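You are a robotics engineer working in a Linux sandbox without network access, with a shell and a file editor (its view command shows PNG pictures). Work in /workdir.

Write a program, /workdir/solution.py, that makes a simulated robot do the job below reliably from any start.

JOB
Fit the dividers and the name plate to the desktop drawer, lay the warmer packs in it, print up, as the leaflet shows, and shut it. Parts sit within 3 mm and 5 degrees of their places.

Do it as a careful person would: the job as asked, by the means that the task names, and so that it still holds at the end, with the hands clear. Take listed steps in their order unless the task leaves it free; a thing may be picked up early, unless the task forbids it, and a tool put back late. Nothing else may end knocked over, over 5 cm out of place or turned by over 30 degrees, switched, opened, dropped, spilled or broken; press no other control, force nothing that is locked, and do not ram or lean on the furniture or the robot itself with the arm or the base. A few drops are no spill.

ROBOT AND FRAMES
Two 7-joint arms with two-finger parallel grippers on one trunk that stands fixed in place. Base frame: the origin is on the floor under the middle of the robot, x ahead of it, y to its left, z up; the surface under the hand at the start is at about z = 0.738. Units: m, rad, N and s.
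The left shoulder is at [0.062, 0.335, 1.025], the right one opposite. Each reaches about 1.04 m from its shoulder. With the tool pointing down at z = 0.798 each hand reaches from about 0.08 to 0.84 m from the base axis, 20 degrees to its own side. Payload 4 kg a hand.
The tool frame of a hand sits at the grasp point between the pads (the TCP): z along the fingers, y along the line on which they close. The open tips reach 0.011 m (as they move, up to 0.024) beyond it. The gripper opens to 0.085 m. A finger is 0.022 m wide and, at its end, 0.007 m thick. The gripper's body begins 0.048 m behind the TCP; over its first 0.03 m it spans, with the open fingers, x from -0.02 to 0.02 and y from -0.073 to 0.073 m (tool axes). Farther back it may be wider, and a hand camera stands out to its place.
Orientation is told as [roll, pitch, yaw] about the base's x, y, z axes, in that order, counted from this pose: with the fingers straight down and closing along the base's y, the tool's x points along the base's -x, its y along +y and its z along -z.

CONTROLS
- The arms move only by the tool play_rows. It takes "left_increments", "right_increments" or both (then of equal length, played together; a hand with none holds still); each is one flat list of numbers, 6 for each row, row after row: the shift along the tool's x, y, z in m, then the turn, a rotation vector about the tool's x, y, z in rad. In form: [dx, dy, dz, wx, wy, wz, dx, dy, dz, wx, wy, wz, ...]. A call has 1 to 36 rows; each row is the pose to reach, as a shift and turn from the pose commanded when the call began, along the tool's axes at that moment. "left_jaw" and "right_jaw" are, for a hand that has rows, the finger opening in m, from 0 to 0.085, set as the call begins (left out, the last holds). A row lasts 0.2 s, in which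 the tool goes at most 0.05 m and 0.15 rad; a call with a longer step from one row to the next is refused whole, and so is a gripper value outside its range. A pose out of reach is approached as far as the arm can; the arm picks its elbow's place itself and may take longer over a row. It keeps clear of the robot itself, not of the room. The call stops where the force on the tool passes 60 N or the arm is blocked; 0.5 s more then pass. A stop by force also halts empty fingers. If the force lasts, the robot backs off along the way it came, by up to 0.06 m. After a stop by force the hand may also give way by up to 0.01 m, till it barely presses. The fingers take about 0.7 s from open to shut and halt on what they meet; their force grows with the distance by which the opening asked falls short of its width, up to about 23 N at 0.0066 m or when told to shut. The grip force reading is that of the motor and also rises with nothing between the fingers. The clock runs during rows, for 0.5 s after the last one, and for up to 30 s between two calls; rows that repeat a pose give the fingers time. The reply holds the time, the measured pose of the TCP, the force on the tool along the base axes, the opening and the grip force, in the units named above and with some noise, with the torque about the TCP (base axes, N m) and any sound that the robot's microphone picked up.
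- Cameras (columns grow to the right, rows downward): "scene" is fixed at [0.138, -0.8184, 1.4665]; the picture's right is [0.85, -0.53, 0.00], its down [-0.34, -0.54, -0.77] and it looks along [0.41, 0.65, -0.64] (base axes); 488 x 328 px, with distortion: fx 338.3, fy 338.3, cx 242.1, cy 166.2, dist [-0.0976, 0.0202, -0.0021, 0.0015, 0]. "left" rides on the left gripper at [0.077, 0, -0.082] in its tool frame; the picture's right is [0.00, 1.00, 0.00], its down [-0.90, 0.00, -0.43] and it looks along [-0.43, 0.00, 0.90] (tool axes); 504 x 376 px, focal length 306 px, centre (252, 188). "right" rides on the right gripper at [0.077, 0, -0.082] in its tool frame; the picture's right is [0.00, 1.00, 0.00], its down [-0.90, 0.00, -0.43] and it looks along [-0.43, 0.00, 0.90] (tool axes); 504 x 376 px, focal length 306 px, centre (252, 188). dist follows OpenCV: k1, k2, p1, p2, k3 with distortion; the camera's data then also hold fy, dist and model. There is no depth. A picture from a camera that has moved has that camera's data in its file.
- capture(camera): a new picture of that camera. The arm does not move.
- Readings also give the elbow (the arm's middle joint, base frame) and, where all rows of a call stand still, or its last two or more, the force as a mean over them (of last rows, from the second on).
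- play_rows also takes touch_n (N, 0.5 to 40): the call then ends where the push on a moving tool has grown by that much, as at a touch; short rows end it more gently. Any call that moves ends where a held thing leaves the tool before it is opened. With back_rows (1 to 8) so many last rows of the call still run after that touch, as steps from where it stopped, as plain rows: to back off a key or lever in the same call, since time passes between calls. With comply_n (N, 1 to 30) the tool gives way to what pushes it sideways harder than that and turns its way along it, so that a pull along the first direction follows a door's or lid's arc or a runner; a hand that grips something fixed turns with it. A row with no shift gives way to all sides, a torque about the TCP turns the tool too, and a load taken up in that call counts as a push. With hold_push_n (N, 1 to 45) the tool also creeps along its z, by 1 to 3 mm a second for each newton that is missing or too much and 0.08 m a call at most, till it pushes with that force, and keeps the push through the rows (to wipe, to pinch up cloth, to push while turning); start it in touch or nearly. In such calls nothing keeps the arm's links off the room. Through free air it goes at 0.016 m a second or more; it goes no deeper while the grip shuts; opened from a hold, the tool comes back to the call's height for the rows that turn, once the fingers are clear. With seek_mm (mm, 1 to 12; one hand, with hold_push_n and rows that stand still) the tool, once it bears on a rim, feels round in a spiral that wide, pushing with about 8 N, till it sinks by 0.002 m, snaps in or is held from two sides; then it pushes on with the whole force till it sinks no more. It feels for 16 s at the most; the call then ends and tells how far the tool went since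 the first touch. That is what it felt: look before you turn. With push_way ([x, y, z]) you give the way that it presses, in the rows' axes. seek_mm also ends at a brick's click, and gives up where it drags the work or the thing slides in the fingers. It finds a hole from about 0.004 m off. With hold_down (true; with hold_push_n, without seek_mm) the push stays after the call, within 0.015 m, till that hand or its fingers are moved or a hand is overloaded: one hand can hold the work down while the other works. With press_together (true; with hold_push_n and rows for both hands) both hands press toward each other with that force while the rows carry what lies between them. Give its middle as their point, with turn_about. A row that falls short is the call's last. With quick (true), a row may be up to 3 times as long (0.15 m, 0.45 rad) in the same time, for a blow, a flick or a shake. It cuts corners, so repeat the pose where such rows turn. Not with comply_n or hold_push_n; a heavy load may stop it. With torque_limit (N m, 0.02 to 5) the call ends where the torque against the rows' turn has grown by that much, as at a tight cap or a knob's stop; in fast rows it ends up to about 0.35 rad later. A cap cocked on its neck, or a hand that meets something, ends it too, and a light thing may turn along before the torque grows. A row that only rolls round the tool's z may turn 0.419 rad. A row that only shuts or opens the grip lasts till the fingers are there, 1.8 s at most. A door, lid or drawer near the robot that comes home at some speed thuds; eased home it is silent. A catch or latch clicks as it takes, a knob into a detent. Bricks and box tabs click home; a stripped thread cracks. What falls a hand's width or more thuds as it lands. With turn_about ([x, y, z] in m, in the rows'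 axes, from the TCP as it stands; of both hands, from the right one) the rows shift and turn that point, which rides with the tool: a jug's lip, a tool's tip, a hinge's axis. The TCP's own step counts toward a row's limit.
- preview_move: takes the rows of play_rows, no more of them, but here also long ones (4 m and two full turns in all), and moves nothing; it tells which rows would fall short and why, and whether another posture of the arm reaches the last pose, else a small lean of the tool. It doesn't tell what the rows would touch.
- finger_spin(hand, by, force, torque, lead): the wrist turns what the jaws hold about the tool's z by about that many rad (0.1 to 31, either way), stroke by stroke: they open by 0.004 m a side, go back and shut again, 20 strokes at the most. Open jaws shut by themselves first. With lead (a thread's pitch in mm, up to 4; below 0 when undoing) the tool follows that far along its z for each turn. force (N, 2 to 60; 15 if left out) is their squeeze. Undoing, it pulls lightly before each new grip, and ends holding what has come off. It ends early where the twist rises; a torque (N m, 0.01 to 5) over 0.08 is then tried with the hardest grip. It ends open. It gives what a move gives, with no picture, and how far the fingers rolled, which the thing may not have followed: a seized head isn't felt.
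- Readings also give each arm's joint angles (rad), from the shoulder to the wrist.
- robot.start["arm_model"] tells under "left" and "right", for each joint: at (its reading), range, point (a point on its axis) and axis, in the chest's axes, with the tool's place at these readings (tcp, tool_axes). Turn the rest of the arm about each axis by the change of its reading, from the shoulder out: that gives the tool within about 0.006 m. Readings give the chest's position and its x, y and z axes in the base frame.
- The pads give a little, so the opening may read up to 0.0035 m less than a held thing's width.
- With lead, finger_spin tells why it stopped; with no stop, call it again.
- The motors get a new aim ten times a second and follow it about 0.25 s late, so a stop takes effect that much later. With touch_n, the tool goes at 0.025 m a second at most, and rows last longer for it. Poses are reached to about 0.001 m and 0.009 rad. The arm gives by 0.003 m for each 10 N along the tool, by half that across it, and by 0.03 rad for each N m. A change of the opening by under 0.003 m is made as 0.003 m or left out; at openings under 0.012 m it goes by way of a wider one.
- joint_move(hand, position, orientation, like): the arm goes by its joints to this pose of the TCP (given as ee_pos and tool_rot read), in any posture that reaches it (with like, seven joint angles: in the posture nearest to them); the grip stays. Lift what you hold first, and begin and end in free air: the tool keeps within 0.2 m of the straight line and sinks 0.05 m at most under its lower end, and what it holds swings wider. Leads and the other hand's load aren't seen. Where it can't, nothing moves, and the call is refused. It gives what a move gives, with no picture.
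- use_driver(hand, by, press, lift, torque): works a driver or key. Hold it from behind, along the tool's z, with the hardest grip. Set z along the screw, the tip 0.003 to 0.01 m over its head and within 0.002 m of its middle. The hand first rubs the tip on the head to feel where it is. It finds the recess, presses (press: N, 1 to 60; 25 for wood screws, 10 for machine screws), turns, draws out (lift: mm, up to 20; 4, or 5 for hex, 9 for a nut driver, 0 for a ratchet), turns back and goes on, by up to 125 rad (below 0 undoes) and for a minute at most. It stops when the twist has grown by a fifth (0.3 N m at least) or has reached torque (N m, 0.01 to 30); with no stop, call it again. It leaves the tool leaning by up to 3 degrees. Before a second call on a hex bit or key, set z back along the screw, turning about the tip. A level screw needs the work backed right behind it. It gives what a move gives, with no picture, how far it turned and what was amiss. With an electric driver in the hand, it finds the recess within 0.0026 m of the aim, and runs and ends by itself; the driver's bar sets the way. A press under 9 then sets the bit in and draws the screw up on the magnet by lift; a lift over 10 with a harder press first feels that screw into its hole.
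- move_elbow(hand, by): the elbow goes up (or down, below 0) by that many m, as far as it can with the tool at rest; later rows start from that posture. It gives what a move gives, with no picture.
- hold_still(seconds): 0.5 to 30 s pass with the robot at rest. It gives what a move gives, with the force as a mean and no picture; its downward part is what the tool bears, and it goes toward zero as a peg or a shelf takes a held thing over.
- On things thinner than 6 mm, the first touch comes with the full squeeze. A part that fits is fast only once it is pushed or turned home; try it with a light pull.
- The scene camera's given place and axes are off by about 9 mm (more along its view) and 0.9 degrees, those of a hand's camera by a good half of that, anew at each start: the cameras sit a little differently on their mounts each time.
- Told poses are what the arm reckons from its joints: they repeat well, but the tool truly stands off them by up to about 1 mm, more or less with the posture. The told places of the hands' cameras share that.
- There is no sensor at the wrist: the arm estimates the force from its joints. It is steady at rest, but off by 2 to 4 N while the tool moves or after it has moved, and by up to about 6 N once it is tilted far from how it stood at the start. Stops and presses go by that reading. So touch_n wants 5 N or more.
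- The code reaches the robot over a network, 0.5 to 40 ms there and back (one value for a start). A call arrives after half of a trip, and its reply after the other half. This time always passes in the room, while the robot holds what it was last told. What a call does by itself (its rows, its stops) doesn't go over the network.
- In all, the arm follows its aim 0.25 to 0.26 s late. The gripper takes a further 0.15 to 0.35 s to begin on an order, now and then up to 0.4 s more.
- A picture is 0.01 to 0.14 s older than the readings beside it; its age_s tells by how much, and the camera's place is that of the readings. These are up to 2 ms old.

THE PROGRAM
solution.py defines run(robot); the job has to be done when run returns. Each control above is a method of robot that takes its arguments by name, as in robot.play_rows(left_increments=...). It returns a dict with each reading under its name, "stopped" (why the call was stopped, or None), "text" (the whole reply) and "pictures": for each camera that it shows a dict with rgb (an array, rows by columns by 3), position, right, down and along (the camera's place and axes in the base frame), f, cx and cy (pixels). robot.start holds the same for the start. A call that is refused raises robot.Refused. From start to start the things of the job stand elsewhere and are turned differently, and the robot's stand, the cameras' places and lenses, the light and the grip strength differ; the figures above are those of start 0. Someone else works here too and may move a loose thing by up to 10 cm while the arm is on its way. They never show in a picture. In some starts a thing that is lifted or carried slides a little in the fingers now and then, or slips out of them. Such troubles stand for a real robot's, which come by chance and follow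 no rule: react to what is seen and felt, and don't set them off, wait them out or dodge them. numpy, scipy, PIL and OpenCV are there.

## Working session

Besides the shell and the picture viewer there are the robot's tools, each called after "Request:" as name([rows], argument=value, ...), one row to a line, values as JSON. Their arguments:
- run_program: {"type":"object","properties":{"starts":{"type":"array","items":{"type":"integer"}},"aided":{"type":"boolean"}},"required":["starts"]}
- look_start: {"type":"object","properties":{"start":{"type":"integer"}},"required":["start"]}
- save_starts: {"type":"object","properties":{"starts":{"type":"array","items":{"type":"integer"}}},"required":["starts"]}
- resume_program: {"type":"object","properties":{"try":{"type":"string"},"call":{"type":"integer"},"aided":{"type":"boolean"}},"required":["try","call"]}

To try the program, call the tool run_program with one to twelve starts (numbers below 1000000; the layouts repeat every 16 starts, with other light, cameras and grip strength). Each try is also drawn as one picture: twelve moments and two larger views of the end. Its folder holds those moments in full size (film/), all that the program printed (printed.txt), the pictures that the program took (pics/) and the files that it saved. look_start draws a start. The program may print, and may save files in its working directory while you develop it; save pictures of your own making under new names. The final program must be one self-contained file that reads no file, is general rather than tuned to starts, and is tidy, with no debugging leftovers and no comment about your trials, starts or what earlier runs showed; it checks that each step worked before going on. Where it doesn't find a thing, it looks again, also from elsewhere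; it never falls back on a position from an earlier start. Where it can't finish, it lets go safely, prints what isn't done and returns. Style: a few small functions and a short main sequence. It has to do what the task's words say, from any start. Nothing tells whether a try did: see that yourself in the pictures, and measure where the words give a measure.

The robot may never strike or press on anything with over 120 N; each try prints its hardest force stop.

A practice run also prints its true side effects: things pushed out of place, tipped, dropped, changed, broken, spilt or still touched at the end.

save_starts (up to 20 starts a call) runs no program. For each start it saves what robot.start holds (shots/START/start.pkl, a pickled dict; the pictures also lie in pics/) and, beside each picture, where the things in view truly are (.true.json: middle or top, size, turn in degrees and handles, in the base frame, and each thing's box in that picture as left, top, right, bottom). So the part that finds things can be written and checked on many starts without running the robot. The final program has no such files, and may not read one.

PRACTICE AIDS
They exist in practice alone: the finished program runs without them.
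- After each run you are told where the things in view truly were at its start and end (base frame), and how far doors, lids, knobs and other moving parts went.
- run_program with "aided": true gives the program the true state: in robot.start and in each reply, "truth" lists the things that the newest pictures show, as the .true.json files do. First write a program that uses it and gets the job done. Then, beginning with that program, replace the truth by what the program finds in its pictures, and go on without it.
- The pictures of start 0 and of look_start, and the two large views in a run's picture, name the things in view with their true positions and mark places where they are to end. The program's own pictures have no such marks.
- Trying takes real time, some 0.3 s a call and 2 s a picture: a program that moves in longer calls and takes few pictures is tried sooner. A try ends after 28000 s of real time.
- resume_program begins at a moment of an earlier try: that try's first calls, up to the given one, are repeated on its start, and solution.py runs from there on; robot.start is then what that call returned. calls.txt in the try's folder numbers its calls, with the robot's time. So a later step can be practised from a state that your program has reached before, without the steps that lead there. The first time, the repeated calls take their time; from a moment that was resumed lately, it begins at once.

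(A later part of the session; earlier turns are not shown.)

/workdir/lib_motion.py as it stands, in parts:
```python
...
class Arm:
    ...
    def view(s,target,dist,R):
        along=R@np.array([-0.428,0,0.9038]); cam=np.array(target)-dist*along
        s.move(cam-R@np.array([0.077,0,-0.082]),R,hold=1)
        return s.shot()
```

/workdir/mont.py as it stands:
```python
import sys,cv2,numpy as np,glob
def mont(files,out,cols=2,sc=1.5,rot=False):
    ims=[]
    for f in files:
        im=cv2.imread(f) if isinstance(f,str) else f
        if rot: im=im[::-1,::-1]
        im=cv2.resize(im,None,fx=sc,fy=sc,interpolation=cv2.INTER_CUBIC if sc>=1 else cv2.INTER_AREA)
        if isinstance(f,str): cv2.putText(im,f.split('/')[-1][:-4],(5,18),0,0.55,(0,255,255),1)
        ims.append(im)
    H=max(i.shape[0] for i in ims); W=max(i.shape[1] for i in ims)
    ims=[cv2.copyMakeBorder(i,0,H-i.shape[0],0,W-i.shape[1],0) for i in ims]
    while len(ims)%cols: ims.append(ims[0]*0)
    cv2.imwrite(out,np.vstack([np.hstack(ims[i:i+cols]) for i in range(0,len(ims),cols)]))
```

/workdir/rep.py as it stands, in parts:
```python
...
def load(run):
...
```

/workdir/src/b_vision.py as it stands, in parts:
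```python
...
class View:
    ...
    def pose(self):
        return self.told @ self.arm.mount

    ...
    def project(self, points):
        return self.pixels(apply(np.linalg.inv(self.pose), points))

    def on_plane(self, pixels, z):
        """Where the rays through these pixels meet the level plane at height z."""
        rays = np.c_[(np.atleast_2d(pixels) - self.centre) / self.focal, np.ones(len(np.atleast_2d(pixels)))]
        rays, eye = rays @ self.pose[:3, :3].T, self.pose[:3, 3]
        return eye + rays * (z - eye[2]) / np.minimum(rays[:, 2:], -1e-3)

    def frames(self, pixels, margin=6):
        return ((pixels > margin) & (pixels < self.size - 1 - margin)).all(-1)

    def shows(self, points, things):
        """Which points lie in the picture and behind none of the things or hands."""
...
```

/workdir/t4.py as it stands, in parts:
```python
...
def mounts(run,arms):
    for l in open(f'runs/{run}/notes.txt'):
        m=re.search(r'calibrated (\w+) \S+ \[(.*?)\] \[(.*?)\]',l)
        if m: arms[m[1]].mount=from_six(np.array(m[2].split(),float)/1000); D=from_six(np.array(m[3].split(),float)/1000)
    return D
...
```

View /workdir/my/all_scene0.png

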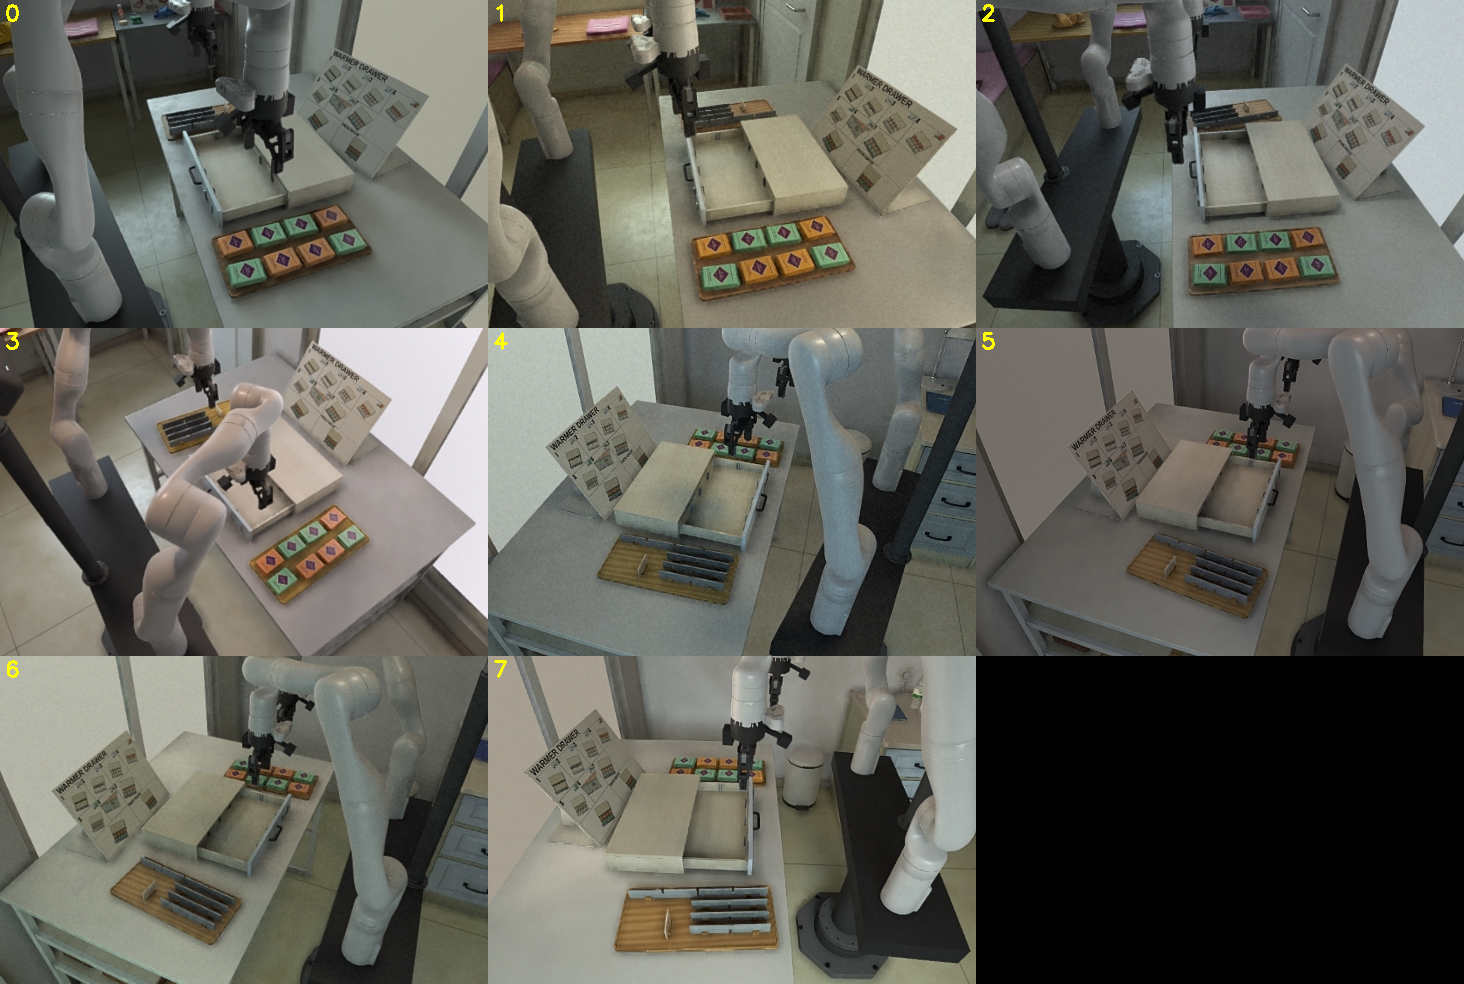

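```bash
cd /workdir && python -c "
import glob,json,cv2
from mont import mont
c=[]
for f in sorted(glob.glob('runs/00[3-9]*/pics/*_[lr]*.json')):
    j=json.load(open(f)); a=j.get('along') or j.get('camera',{}).get('along')
    if a and a[0]>0.6 and j['position'][0]>0.4: c.append(f)
print(c)
ims=[cv2.imread(f[:-4]+'png') for f in c[:2]]
mont(ims,'my/leaf.png',2,1.6)
"
```

```text
['runs/003_start7/pics/005_left.json', 'runs/003_start7/pics/007_left.json', 'runs/003_start7/pics/009_left.json', 'runs/003_start7/pics/012_left.json', 'runs/003_start7/pics/014_left.json', 'runs/003_start7/pics/016_left.json', 'runs/003_start7/pics/019_left.json', 'runs/005_start4/pics/045_left.json']
```

View /workdir/my/leaf.png

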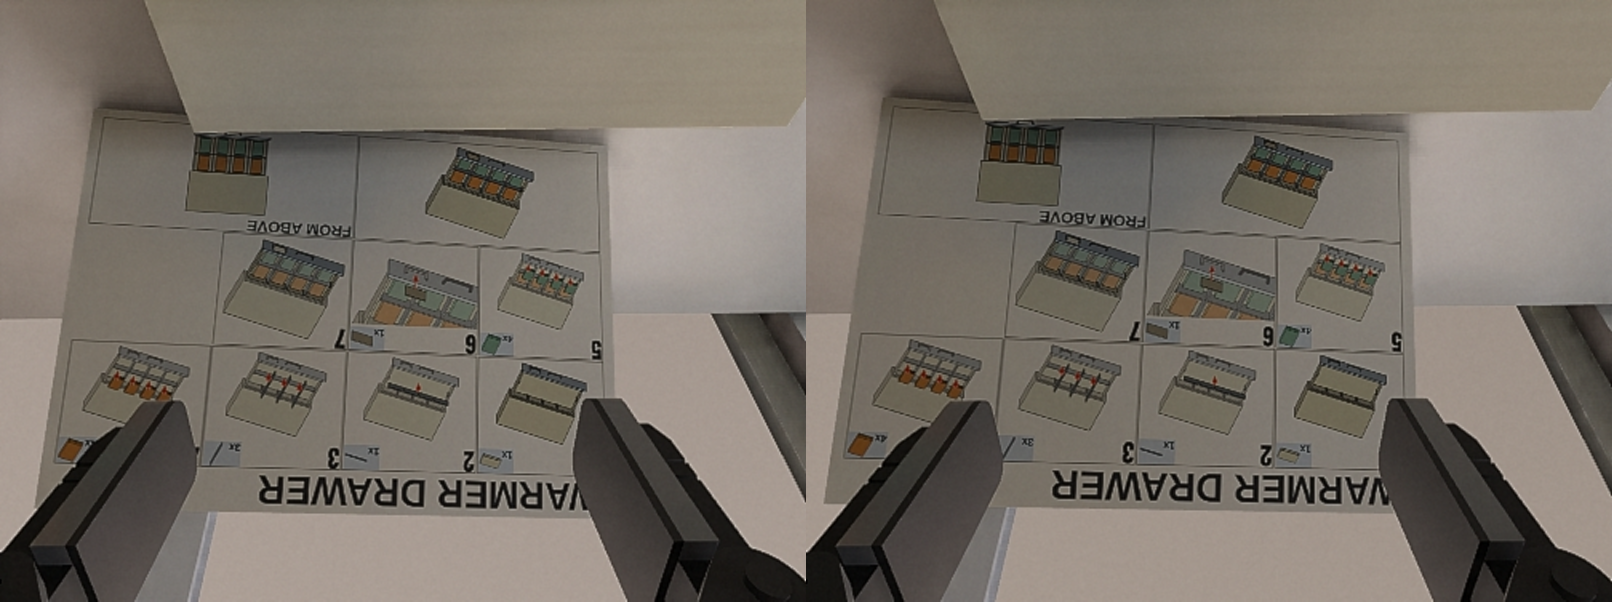

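```bash
cd /workdir && python ev.py 018 | cut -c1-220; python ev.py 019 | cut -c1-220
```

```text
018_start4 calls 355 placed 12 worst foot warmer pack [2.5 0.9 0.1] yaw 1 tilt 1 open 0.1999
   354 travel>rise>move: stopped in row 4 (left hand): the held thing left the tool; the commanded pose is now the measured one
    355 RETRY fit_part it slipped out of the fingers
    355 CRASH NameError("name 'contextlib' is not defined") run>run>run>persist>let_go 1079
018_start9 calls 194 placed 5 worst long divider [-0.1  1.1  0.1] yaw 0 tilt 0 open 0.2000
   193 lay_pack>travel>move: stopped in row 15 (right hand): the held thing left the tool; the commanded pose is now the measured one
    194 RETRY lay_pack it slipped out of the fingers
    194 CRASH NameError("name 'contextlib' is not defined") run>run>run>persist>let_go 1079
018_start10 calls 244 placed 7 worst foot warmer pack [-1.6 -0.   1.1] yaw 0 tilt 0 open 0.1943
    244 RETRY lay_pack the drawer does not go all the way
    244 CRASH NameError("name 'contextlib' is not defined") run>run>run>persist>let_go 1079
018_start11 calls 265 placed 8 worst foot warmer pack [1.5 0.5 0.1] yaw 0 tilt 0 open 0.2000
   264 travel>rise>move: stopped in row 5 (right hand): the held thing left the tool; the commanded pose is now the measured one
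    265 RETRY lay_pack it slipped out of the fingers
    265 CRASH NameError("name 'contextlib' is not defined") run>run>run>persist>let_go 1079
018_start12 calls 412 placed 13 worst hand warmer pack [2.1 0.2 0.1] yaw 0 tilt 0 open -0.0000
018_start13 calls 321 placed 10 worst hand warmer pack [1.3 0.8 0.1] yaw 0 tilt 1 open 0.2000
    321 RETRY lay_pack the hand warmer pack is not where it was
    321 CRASH NameError("name 'contextlib' is not defined") run>run>run>persist>let_go 1079
018_start14 calls 136 placed 3 worst long divider [1.1 0.9 0.1] yaw 0 tilt 0 open 0.2000
   135 fit_part>take>slide: stopped in row 5 (left hand): the held thing left the tool; the commanded pose is now the measured one
    136 RETRY fit_part it slipped out of the fingers
    136 CRASH NameError("name 'contextlib' is not defined") run>run>run>persist>let_go 1079
018_start15 calls 384 placed 13 worst name plate [ 1.  -0.2 43.1] yaw 1 tilt 2 open 0.1999
   376 fit_part>insert>slide: stopped in row 6 (left hand): the force on the tool changed by as much as was asked; the commanded pose now lies on the row's line, as far along as the tool got
   377 fit_part>insert>slide: stopped in row 5 (left hand): the force on the tool changed by as much as was asked; the commanded pose now lies on the row's line, as far along as the tool got
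    384 RETRY fit_part the name plate does not sit in its place
    384 CRASH NameError("name 'contextlib' is not defined") run>run>run>persist>let_go 1079
019_start16 calls 441 placed 13 worst foot warmer pack [1.8 0.3 1.1] yaw 1 tilt 1 open 0.0000
   348 travel>rise>move: heard: thud stopped in row 5 (right hand): the held thing left the tool; the commanded pose is now the measured one
    349 RETRY lay_pack it slipped out of the fingers
019_start17 calls 444 placed 13 worst hand warmer pack [ 2.5 -1.1  1.1] yaw 1 tilt 0 open 0.2000
    409 RETRY fit_part the name plate does not sit in its place
    432 RETRY fit_part the fingers cannot get at the name plate
    P: Stopped: the fingers cannot get at the name plate. Not done: fit the name plate, shut the drawer.
019_start18 calls 211 placed 5 worst foot warmer pack [ 1.9 -4.1  0.1] yaw 1 tilt 1 open 0.1999
   191 lay_pack>take>slide: stopped in row 5 (right hand): the held thing left the tool; the commanded pose is now the measured one
    181 RETRY lay_pack the foot warmer pack does not lie in its place
    192 RETRY lay_pack it slipped out of the fingers
    197 RETRY lay_pack the fingers cannot get at the foot warmer pack
    199 RETRY lay_pack the fingers cannot get at the foot warmer pack
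    201 RETRY lay_pack the fingers cannot get at the foot warmer pack
    203 RETRY lay_pack the fingers cannot get at the foot warmer pack
    P: Stopped: the fingers cannot get at the foot warmer pack. Not done: lay a foot warmer pack, lay a foot warmer pack, lay a foot warmer pack, lay a foot warmer pack, lay a hand warmer pack, lay a hand warmer pack, la
019_start19 calls 424 placed 13 worst foot warmer pack [2.7 1.8 0.1] yaw 1 tilt 1 open 0.1999
   91 fit_part>take>slide: stopped in row 5 (left hand): the held thing left the tool; the commanded pose is now the measured one
    92 RETRY fit_part it slipped out of the fingers
    408 RETRY fit_part the name plate does not sit in its place
    412 RETRY fit_part the fingers cannot get at the name plate
    P: Stopped: the fingers cannot get at the name plate. Not done: fit the name plate, shut the drawer.
019_start20 calls 489 placed 13 worst hand warmer pack [1.  1.4 1.1] yaw 1 tilt 0 open 0.0000
   317 travel>rise>move: stopped in row 5 (right hand): the held thing left the tool; the commanded pose is now the measured one
    69 RETRY fit_part the long divider does not sit in its place
    303 RETRY lay_pack the hand warmer pack is not where it was
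    318 RETRY lay_pack it slipped out of the fingers
019_start21 calls 443 placed 13 worst hand warmer pack [0.9 1.4 1.1] yaw 1 tilt 0 open 0.0000
   381 press_dividers>press_home>slide: stopped in row 14 (left hand): the force on the tool changed by as much as was asked; the commanded pose now lies on the row's line, as far along as the tool got
   393 press_dividers>press_home>slide: stopped in row 14 (right hand): the force on the tool changed by as much as was asked; the commanded pose now lies on the row's line, as far along as the tool got
    218 RETRY lay_pack the foot warmer pack is not where it was
019_start22 calls 426 placed 13 worst hand warmer pack [2.4 0.9 1.1] yaw 1 tilt 0 open 0.0001
019_start23 calls 418 placed 12 worst foot warmer pack [-0.8  0.9  0.1] yaw 1 tilt 0 open 0.1994
   202 persist>lay_pack>slide: stopped in row 14 (right hand): the force on the tool changed by as much as was asked; the commanded pose now lies on the row's line, as far along as the tool got
   401 fit_part>travel>move: stopped in row 20 (left hand): the held thing left the tool; the commanded pose is now the measured one
    402 RETRY fit_part it slipped out of the fingers
    406 RETRY fit_part the name plate is not in its stand
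    P: Stopped: the name plate is not in its stand. Not done: fit the name plate, shut the drawer.
019_start24 calls 504 placed 13 worst hand warmer pack [ 2.7 -0.2  1.1] yaw 0 tilt 0 open 0.0000
   117 <genexpr>>slide: stopped in row 7 (left hand): the force on the tool changed by as much as was asked; the commanded pose now lies on the row's line, as far along as the tool got
   123 <genexpr>>slide: stopped in row 7 (left hand): the force on the tool changed by as much as was asked; the commanded pose now lies on the row's line, as far along as the tool got
   139 fit_part>insert>slide: stopped in row 6 (left hand): the force on the tool changed by as much as was asked; the commanded pose now lies on the row's line, as far along as the tool got
   213 lay_pack>take>slide: stopped in row 5 (right hand): the held thing left the tool; the commanded pose is now the measured one
   233 persist>lay_pack>slide: stopped in row 14 (right hand): the force on the tool changed by as much as was asked; the commanded pose now lies on the row's line, as far along as the tool got
    119 RETRY insert
    125 RETRY insert
    132 RETRY insert
    144 RETRY fit_part the short divider does not sit in its place
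    214 RETRY lay_pack it slipped out of the fingers
    333 RETRY lay_pack the hand warmer pack is not where it was
019_start25 calls 535 placed 12 worst foot warmer pack [0.2 2.3 1.1] yaw 0 tilt 2 open 0.2000
   408 take>locate_pack>move: right hand out of reach, approached as far as the arm can: row 3 (row 3: joint 4 at its end (1 is at the shoulder); short by 0.018 m and 0.0 rad)
   409 take>locate_pack>move: right hand out of reach, approached as far as the arm can: row 1 (row 1: joint 4 at its end (1 is at the shoulder); short by 0.005 m and 0.0 rad)
   410 take>locate_pack>move: right hand out of reach, approached as far as the arm can: row 1 (row 1: joint 4 at its end (1 is at the shoulder); short by 0.005 m and 0.0 rad)
   411 take>locate_pack>move: right hand out of reach, approached as far as the arm can: row 1 (row 1: joint 4 at its end (1 is at the shoulder); short by 0.005 m and 0.0 rad)
   507 view_drawer>travel>move: right hand out of reach, approached as far as the arm can: row 3 (row 3: joint 1 at its end (1 is at the shoulder); short by 0.009 m and 0.017 rad)
   508 view_drawer>travel>move: right hand out of reach, approached as far as the arm can: row 1 (row 1: joint 1 at its end (1 is at the shoulder); short by 0.01 m and 0.035 rad)
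   509 view_drawer>travel>move: right hand out of reach, approached as far as the arm can: row 1 (row 1: joint 1 at its end (1 is at the shoulder); short by 0.01 m and 0.035 rad)
   510 view_drawer>travel>move: right hand out of reach, approached as far as the arm can: row 1 (row 1: joint 1 at its end (1 is at the shoulder); short by 0.01 m and 0.035 rad)
   511 view_drawer>travel>move: right hand out of reach, approached as far as the arm can: row 3 (row 3: joint 1 at its end (1 is at the shoulder); short by 0.019 m and 0.017 rad)
   512 view_drawer>travel>move: right hand out of reach, approached as far as the arm can: row 3 (row 3: joint 1 at its end (1 is at the shoulder); short by 0.021 m and 0.017 rad)
   513 view_drawer>travel>move: right hand out of reach, approached as far as the arm can: row 2 (row 2: joint 1 at its end (1 is at the shoulder); short by 0.008 m and 0.017 rad)
   514 view_drawer>travel>move: right hand out of reach, approached as far as the arm can: row 2 (row 2: joint 1 at its end (1 is at the shoulder); short by 0.007 m and 0.017 rad)
    316 RETRY lay_pack the hand warmer pack is not to be seen in the fingers
    340 RETRY lay_pack the hand warmer pack is not to be seen in the fingers
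    364 RETRY lay_pack the hand warmer pack is not to be seen in the fingers
    387 RETRY lay_pack the hand warmer pack is not to be seen in the fingers
    412 RETRY lay_pack the right hand does not get to [ 0.839 -0.424  0.85 ]
    511 RETRY lay_pack the right hand does not get to [0.481 0.027 0.979]
    515 RETRY lay_pack the right hand does not get to [ 0.449 -0.041  1.073]
    519 RETRY lay_pack the right hand does not get to [ 0.42  -0.038  1.073]
    523 RETRY lay_pack the right hand does not get to [ 0.394 -0.036  1.073]
    527 RETRY lay_pack the right hand does not get to [ 0.375 -0.034  1.073]
    531 RETRY lay_pack the right hand does not get to [ 0.354 -0.032  1.073]
    535 CRASH Trouble('the right hand does not get to [ 0.336 -0.031  1.013]') run>run>run>view_drawer>travel>move 594
    P: Stopped: the right hand does not get to [ 0.354 -0.032  1.073]. Not done: lay a hand warmer pack, press the dividers home, fit the name plate, shut the drawer.
019_start26 calls 431 placed 13 worst short divider [0.3 1.3 0.1] yaw 0 tilt 0 open 0.1999
   427 view_drawer>travel>move: left hand out of reach, approached as far as the arm can: row 17 (row 17: the arm would meet the robot's body; short by 0.012 m and 0.122 rad)
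   428 view_drawer>travel>move: left hand out of reach, approached as far as the arm can: row 2 (row 2: the arm would meet the robot's body; short by 0.008 m and 0.087 rad)
   429 view_drawer>travel>move: left hand out of reach, approached as far as the arm can: row 2 (row 2: the arm would meet the robot's body; short by 0.008 m and 0.087 rad)
   430 view_drawer>travel>move: left hand out of reach, approached as far as the arm can: row 2 (row 2: the arm would meet the robot's body; short by 0.008 m and 0.087 rad)
    413 RETRY fit_part the name plate does not sit in its place
    417 RETRY fit_part the name plate is not in its stand
    431 CRASH Trouble('the left hand does not get to [ 0.201 -0.08   0.959]') run>run>run>view_drawer>travel>move 594
    P: Stopped: the name plate is not in its stand. Not done: fit the name plate, shut the drawer.
019_start27 calls 434 placed 11 worst foot warmer pack [2.5 0.6 1.1] yaw 0 tilt 1 open 0.2000
    222 RETRY lay_pack the foot warmer pack is not where it was
    371 RETRY lay_pack no hand warmer pack is to be seen
    383 RETRY lay_pack no hand warmer pack is to be seen
    395 RETRY lay_pack no hand warmer pack is to be seen
    407 RETRY lay_pack no hand warmer pack is to be seen
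    421 RETRY lay_pack no hand warmer pack is to be seen
    434 RETRY lay_pack no hand warmer pack is to be seen
    P: Stopped: no hand warmer pack is to be seen. Not done: lay a hand warmer pack, press the dividers home, fit the name plate, shut the drawer.
```

```bash
cd /workdir && cat > t40.py <<'E'
from t4 import *
import os
for r in sorted(os.listdir('runs')):
    if r[:3]!='019': continue
    log=pickle.load(open(f'runs/{r}/log.pkl','rb'))
    if r.endswith('16'): print(np.array(log[0][2]['arm_model']['right']['range']).T)
    for s in('left','right'):
        J=np.array([rp[s+'_joint angles'] for n,kw,rp,st in log if s+'_joint angles' in rp])
        print(r[9:],s[0],J[0].round(1),J[30:].min(0).round(1),J[30:].max(0).round(1))
    if r.endswith('25'):
        K=[(i,np.round(rp['right_joint angles'],1),np.round(rp['right_ee_pos'],2),np.round(rp['right_elbow'],2)) for i,(n,kw,rp,st) in enumerate(log) if 'right_joint angles' in rp and i>490 and i<513 and n=='play_rows']
for k in K: print(*k)
E
python t40.py
```

```text
[[-3.05 -2.2  -3.05  0.03 -3.05 -2.04 -3.05]
 [ 3.05  2.2   3.05  2.53  3.05  2.04  3.05]]
16 l [ 0.6  0.3 -0.2  1.4  0.1  1.4  2.3] [ 0.1  0.3 -0.1  0.4 -0.7  0.2 -1.3] [1.5 1.1 0.7 1.9 0.4 1.7 1. ]
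16 r [ 0.5  0.3  1.1  1.4 -0.3  1.6 -2.5] [-0.1 -1.  -0.1  0.8 -0.9  0.5 -3.1] [3.1 1.1 2.7 2.4 1.1 1.6 0.9]
17 l [ 0.1  0.6 -0.7  1.2  0.4  1.4  2.5] [-0.8  0.3 -0.9  0.3  0.1  0.7 -2.6] [ 1.1  1.2 -0.1  2.1  1.4  1.7  0.7]
17 r [-0.7  0.7 -1.5  1.6  0.7  1.5  2.4] [-0.9  0.1 -0.8  0.5 -1.7  0.4 -2.8] [1.7 1.9 2.4 2.4 1.  1.8 1.6]
18 l [-0.2  0.5 -0.8  1.4  0.4  1.4  2.5] [-0.4  0.2 -0.6  0.6  0.   0.5 -0.9] [ 0.7  1.1 -0.   2.1  0.5  1.6  0.6]
18 r [-0.8  0.7 -1.5  1.6  0.7  1.5  2.4] [-1.   0.3 -1.1  0.5 -0.2  0.8 -2.4] [ 1.3  1.3 -0.4  1.9  1.3  1.8  0.5]
19 l [-0.1  0.2 -0.6  1.4  0.1  1.6  2.6] [-1.1  0.3 -1.   0.8  0.   0.6 -2.5] [ 1.5  1.  -0.2  2.1  1.1  1.7  0.4]
19 r [-0.5  0.4 -0.9  1.6  0.3  1.3  2.7] [-0.5  0.1 -0.8  0.6 -1.   0.5 -2.6] [1.8 1.2 2.4 2.4 1.  1.6 0.9]
20 l [-0.3  0.4 -0.7  1.4  0.3  1.4  2.7] [-0.6  0.1 -0.8  1.  -0.   0.4 -1.7] [1.  1.  0.  2.2 1.2 1.4 1.1]
20 r [-0.6  0.5 -1.2  1.4  0.5  1.5  2.5] [-0.7  0.3 -0.6  0.5 -1.   0.6 -2.3] [1.7 1.3 2.1 2.3 0.8 1.4 0.7]
21 l [ 0.3  0.6 -0.5  1.   0.3  1.6  2.5] [-0.2  0.1 -0.4  0.5 -0.6  0.3 -1.1] [1.4 1.1 0.7 2.2 0.6 1.6 0.6]
21 r [-0.9  0.5 -1.5  1.5  0.5  1.6  2.6] [-0.9  0.1 -0.9  0.7 -0.9  0.5 -2.3] [1.8 1.2 2.3 2.4 1.  1.4 1. ]
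22 l [ 0.2  0.4 -0.5  1.4  0.2  1.5  2.5] [-0.6  0.3 -0.7  0.8 -0.2  0.5 -1.3] [0.7 1.  0.2 2.  0.6 1.5 0.6]
22 r [-0.5  0.6 -1.2  1.6  0.6  1.4  2.4] [-0.6  0.1 -0.6  0.6 -1.8  0.5 -2.5] [1.8 2.  2.4 2.4 0.9 2.  1.8]
23 l [-0.6  0.5 -1.4  1.4  0.5  1.6  2.5] [-1.6  0.3 -1.2  0.9  0.1 -0.1 -1.5] [ 0.3  1.1 -0.1  2.4  0.9  1.5  1.2]
23 r [ 0.2  0.3 -0.5  1.4  0.2  1.5  2.5] [-0.2  0.1 -0.2  0.5 -0.5  0.5 -2.8] [1.7 1.3 1.1 2.2 0.6 1.4 0.6]
24 l [-0.3  0.3 -0.5  1.6  0.1  1.3  2.9] [-0.8  0.2 -0.7  1.  -0.2  0.5 -1.3] [0.4 1.  0.3 2.  0.6 1.4 0.6]
24 r [ 0.   0.4 -0.7  1.5  0.2  1.4  2.5] [-0.3  0.1 -0.3  0.5 -0.4  0.4 -2.5] [1.5 1.2 1.  2.1 0.7 1.4 0.6]
25 l [ 0.1  0.3 -0.5  1.3  0.2  1.5  2.5] [-0.9  0.3 -1.   0.8  0.2  0.7 -0.8] [ 0.5  1.1 -0.6  1.8  0.9  1.5  0.7]
25 r [-0.6  0.5 -1.2  1.5  0.5  1.4  2.5] [-0.8 -1.1 -0.8  0.  -1.   0.4 -2.9] [3.1 1.4 2.6 2.2 1.3 1.7 1.4]
26 l [ 0.3  0.4 -0.4  1.2  0.1  1.5  2.5] [-0.7  0.3 -0.8  0.8 -0.1  0.5 -2.5] [1.6 1.  0.1 2.  1.  1.6 0.6]
26 r [-0.6  0.5 -1.2  1.5  0.5  1.5  2.5] [-0.7 -0.5 -0.9  0.6 -0.9  0.5 -2.7] [1.8 1.2 1.5 2.4 0.9 1.5 0.9]
27 l [ 0.   0.6 -0.6  1.3  0.3  1.4  2.5] [-1.   0.4 -1.1  1.1  0.3  0.7 -1. ] [ 0.3  1.1 -0.7  1.9  1.   1.4  0.6]
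27 r [-0.4  0.4 -0.9  1.4  0.3  1.4  2.6] [-1.7 -0.8 -2.   0.5 -0.9  0.4 -3. ] [1.7 1.2 1.3 2.3 1.1 1.5 0.6]
491 [ 2.6 -0.7  2.5  2.2  0.9  0.5 -1.1] [ 0.4  -0.32  0.78] [ 0.29 -0.44  1.36]
492 [ 2.6 -0.7  2.5  2.2  0.9  0.5 -1.1] [ 0.4  -0.32  0.78] [ 0.29 -0.44  1.36]
493 [ 2.6 -0.6  2.4  2.2  0.8  0.6 -1. ] [ 0.4  -0.32  0.8 ] [ 0.27 -0.44  1.37]
494 [ 2.5 -0.5  2.3  2.2  0.6  0.7 -0.8] [ 0.4  -0.32  0.86] [ 0.22 -0.44  1.4 ]
495 [ 3.  -0.8  2.3  1.7  0.7  1.  -1.2] [ 0.48 -0.11  0.86] [ 0.35 -0.34  1.33]
496 [ 3.  -0.8  2.3  1.7  0.7  1.  -1.2] [ 0.48 -0.11  0.85] [ 0.35 -0.34  1.33]
498 [ 3.  -0.8  2.2  1.8  0.8  1.  -1.3] [ 0.48 -0.11  0.84] [ 0.36 -0.34  1.33]
499 [ 3.1 -0.9  2.3  1.8  0.9  0.9 -1.4] [ 0.48 -0.11  0.79] [ 0.39 -0.34  1.29]
500 [ 3.1 -0.9  2.3  1.8  0.9  0.9 -1.4] [ 0.48 -0.11  0.79] [ 0.39 -0.34  1.29]
501 [ 3.  -0.9  2.2  1.8  0.9  0.9 -1.4] [ 0.48 -0.11  0.8 ] [ 0.38 -0.35  1.3 ]
502 [ 3.  -0.9  2.2  1.8  0.9  0.9 -1.4] [ 0.48 -0.11  0.8 ] [ 0.38 -0.35  1.3 ]
503 [ 3.  -0.8  2.1  1.7  0.8  1.  -1.3] [ 0.48 -0.11  0.85] [ 0.36 -0.36  1.32]
505 [ 3.  -0.8  2.1  1.7  0.8  1.1 -1.3] [ 0.48 -0.11  0.87] [ 0.35 -0.36  1.33]
506 [ 3.  -0.8  2.1  1.7  0.8  1.1 -1.3] [ 0.48 -0.11  0.87] [ 0.35 -0.36  1.33]
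507 [ 3.1 -1.1  1.6  1.7  1.3  1.6 -1.8] [ 0.48 -0.05  0.92] [ 0.43 -0.35  1.23]
508 [ 3.1 -1.   1.6  1.7  1.3  1.5 -1.8] [ 0.48 -0.05  0.92] [ 0.41 -0.35  1.25]
509 [ 3.1 -1.   1.6  1.7  1.3  1.5 -1.8] [ 0.48 -0.05  0.92] [ 0.41 -0.35  1.26]
510 [ 3.1 -1.   1.6  1.7  1.3  1.5 -1.8] [ 0.48 -0.05  0.92] [ 0.41 -0.35  1.26]
511 [ 3.1 -0.9  1.5  1.7  1.2  1.6 -1.8] [ 0.47 -0.05  0.98] [ 0.39 -0.34  1.29]
512 [ 3.1 -0.8  1.6  1.7  1.1  1.5 -1.7] [ 0.46 -0.05  1.02] [ 0.35 -0.34  1.33]
```

```bash
cd /workdir && cat > t41.py <<'E'
from t4 import *
import os
from multiprocessing import Pool
def peaks(view,z):
    size = 0.01 * view.focal / (view.pose[2, 3] - z)
    tint = np.float32(np.log(view.rgb + 25) @ [1, -2, 1])
    spot = cv2.GaussianBlur(tint, (0, 0), size) - cv2.GaussianBlur(tint, (0, 0), 2 * size)
    rows, columns = np.nonzero((spot == cv2.dilate(spot, np.ones((int(5 * size),) * 2))) & (spot > 0.02))
    return np.c_[columns,rows],spot[rows,columns]
def one(r):
    log,arms,V=load(r); D=mounts(r,arms); out=[]
    for v in V:
        if 'seek_pack' in v.stack or 'drop' in v.stack:
            z=D[2,3]+0.012; px,s=peaks(v,z); used=set()
            for t in v.truth:
                if 'pack' in t['name']:
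                    c=v.project(np.add(t['centre'],[0,0,0.01])); d=np.linalg.norm(px-c,axis=1); k=d.argmin()
                    if d[k]<25: used.add(k)
                    if v.frames(c,22) and v.shows(np.add([t['centre']],[0,0,0.01]),[])[0]: out.append(('T',r,v.call,t['name'][:4],t['tilt'],d[k],s[k]))
            out+=[('F',r,v.call,0,0,0,s[k]) for k in range(len(s)) if k not in used and v.frames(px[k],15) and v.shows(v.on_plane(px[k],z),[])[0]]
    return out
A=sum(Pool(2).map(one,[r for r in sorted(os.listdir('runs')) if r[:3] in('018','019','020')]),[])
T=[a for a in A if a[0]=='T']; F=np.array([a[6] for a in A if a[0]=='F']); nv=len({a[1:3] for a in A})
print(len(T),nv,'d',np.percentile([a[5] for a in T],[50,90,97,99]),'s',np.percentile([a[6] for a in T],[0.5,1,3,10,50]))
for th in(.02,.04,.06,.08,.1): print(th,(F>th).sum()/nv)
for a in sorted(T,key=lambda a:-a[5])[:14]: print(a)
print(collections.Counter((a[1],a[4]) for a in T if a[4]>5))
E
OMP_NUM_THREADS=1 python t41.py
```

```text
multiprocessing.pool.RemoteTraceback: 
"""
Traceback (most recent call last):
  File "/workdir/t41.py", line 17, in one
    c=v.project(np.add(t['centre'],[0,0,0.01])); d=np.linalg.norm(px-c,axis=1); k=d.argmin()
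                                                                                  ~~~~~~~~^^
ValueError: attempt to get argmin of an empty sequence
"""

The above exception was the direct cause of the following exception:

Traceback (most recent call last):
  File "/workdir/t41.py", line 22, in <module>
    A=sum(Pool(2).map(one,[r for r in sorted(os.listdir('runs')) if r[:3] in('018','019','020')]),[])
          ~~~~~~~~~~~^^^^^^^^^^^^^^^^^^^^^^^^^^^^^^^^^^^^^^^^^^^^^^^^^^^^^^^^^^^^^^^^^^^^^^^^^^^^
ValueError: attempt to get argmin of an empty sequence
```

```bash
cd /workdir && sed -i 's/    return np.c_\[columns,rows\],spot\[rows,columns\]/    return np.r_[np.c_[columns,rows],[[0,0]]],np.r_[spot[rows,columns],0]/' t41.py && OMP_NUM_THREADS=1 python t41.py 2>&1 | sed 's/np.float..//g' | tail -25
```

```text
1004 251 d [2.22 3.27 3.71 4.02] s [0.1  0.12 0.14 0.17 0.26]
0.02 6.9282868525896415
0.04 1.9641434262948207
0.06 0.2350597609561753
0.08 0.00796812749003984
0.1 0.0
('T', '019_start21', 219, 'foot', 0, (5.896449948754349), (0.08565982))
('T', '020_start0', 216, 'foot', 0, (5.032029658282545), (0.1514612))
('T', '020_start6', 174, 'foot', 0, (4.9438901405831714), (0.1548559))
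('T', '020_start0', 192, 'foot', 29, (4.629406024098407), (0.11669989))
('T', '020_start6', 198, 'hand', 0, (4.260684076291456), (0.35755128))
('T', '019_start25', 448, 'foot', 0, (4.246965743794404), (0.2803107))
('T', '020_start0', 194, 'hand', 0, (4.240499217461386), (0.3311063))
('T', '019_start24', 218, 'hand', 0, (4.099069190620713), (0.33682778))
('T', '019_start22', 208, 'hand', 0, (4.0550038030128706), (0.32084987))
('T', '019_start22', 260, 'hand', 0, (4.049361101671743), (0.32350856))
('T', '019_start22', 312, 'hand', 0, (4.019475050703346), (0.32281196))
('T', '019_start25', 484, 'hand', 0, (4.018702012315409), (0.39840126))
('T', '019_start22', 338, 'hand', 0, (3.9596212889167144), (0.32133353))
('T', '019_start27', 210, 'foot', 0, (3.9497128492364837), (0.2303507))
Counter({('020_start0', 29): 4, ('020_start0', 16): 4, ('020_start0', 21): 4, ('020_start6', 12): 4})
```

```bash
cd /workdir && grep -h "entered\|in hand" runs/019*/notes.txt | grep -v pack | awk '{print $2,$3,$4}' | awk '{if($1=="in")a[n++]=$3; else b[m++]=$2} END{asort(a);asort(b); print "in hand",a[1],a[2],a[3],a[4],a[10],a[int(n/2)]; print "entered",b[1],b[2],b[3],b[4],b[10],b[int(m/2)]}'; grep -h "entered" runs/019*/notes.txt | sort -k3 -n | head -12 | cut -c1-110; grep -h " part " runs/019*/notes.txt | sort -k3 -n | head -5 | tr '\n' ';'; grep -h "pack share" runs/019*/notes.txt | sort -k4 -n | awk '{printf "%s ",$4}' | cut -c1-300
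```

```text
in hand 0.428 0.4671 0.5288 0.7183 0.8805 0.9195
entered 0.3208 0.4027 0.41 0.7976 0.9006 0.9425
139 entered 0.3208 [0.0 0.1 0.2 0.0 -20.1 -0.0] [-0.1 0.2 0.7 -1.1 -0.0 -0.2] (0.1 -0.2 0.9)
125 entered 0.4027 [-0.2 0.1 0.3 -0.0 -60.1 0.0] [-3.2 -1.0 37.4 -3.4 -45.4 0.6] (0.5 -1.2 -0.6)
132 entered 0.41 [0.1 0.0 0.3 0.0 -55.4 -0.0] [-0.2 -0.1 0.3 -1.6 4.8 -4.7] (-0.9 -0.9 1.4)
404 entered 0.7976 [-0.0 -0.0 0.2 -0.0 -0.1 0.0] [-0.3 0.1 0.6 2.4 -1.4 2.3] (1.6 0.2 0)
408 entered 0.8182 [-0.2 -0.2 -2.4 0.0 -30.2 -0.0] [-0.1 0.0 0.4 -0.6 -1.8 -0.4] (1.1 -0.7 0.1)
64 entered 0.8201 [-0.1 0.1 -0.1 0.0 -0.9 0.0] [0.2 0.3 0.3 0.5 2.5 -0.3] (-0.1 -0.2 -0.9)
147 entered 0.8706 [-0.2 0.1 -0.3 -0.0 -0.0 0.0] [0.2 0.2 0.0 -1.4 -2.8 2.1] (0.8 1.4 2.6)
120 entered 0.8721 [-0.4 0.2 0.3 0.0 -0.9 0.0] [0.6 -0.1 0.1 -5.2 -4.8 1.5] (1.7 1.6 1)
63 entered 0.8972 [-0.2 0.0 0.9 0.0 2.1 0.0] [0.0 0.5 -0.0 8.0 -2.2 -0.4] (0.5 -1 -1.6)
91 entered 0.9006 [-0.3 0.1 -0.6 0.0 -1.6 0.0] [0.4 -0.2 0.4 -0.8 4.2 4.5] (1.1 0.1 1.4)
92 entered 0.904 [-0.3 0.2 -0.1 0.0 -5.0 0.0] [0.0 0.1 -0.4 0.7 -1.8 2.7] (0.8 0.9 -1.4)
65 entered 0.9104 [-0.1 0.2 -1.5 -0.0 0.6 0.0] [-0.2 -0.2 -0.3 7.1 2.6 0.1] (1.2 0.9 0.1)
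417 part 0.4729;406 part 0.5758;432 part 0.6899;134 part 0.7217;78 part 0.7248;0 0 0 0 0.01471 0.02941 0.04412 0.07353 0.08824 0.1471 0.3088 0.3382 0.3529 0.4559 0.8971 0.9118 0.9706 0.9853 1 1 1 1 1 1 1 1 1 1 1 1 1 1 1 1 1 1 1 1 1 1 1 1 1 1 1 1 1 1 1 1 1 1 1 1 1 1 1 1 1 1 1 1 1 1 1 1 1 1 1 1 1 1 1 1 1 1 1 1 1 1 1 1 1 1 1 1 1 1 1 1 1 1 1 1 1 1 1 1 1 1 1 1 1 1 1 1 1 1 1 1 1 1 1
```

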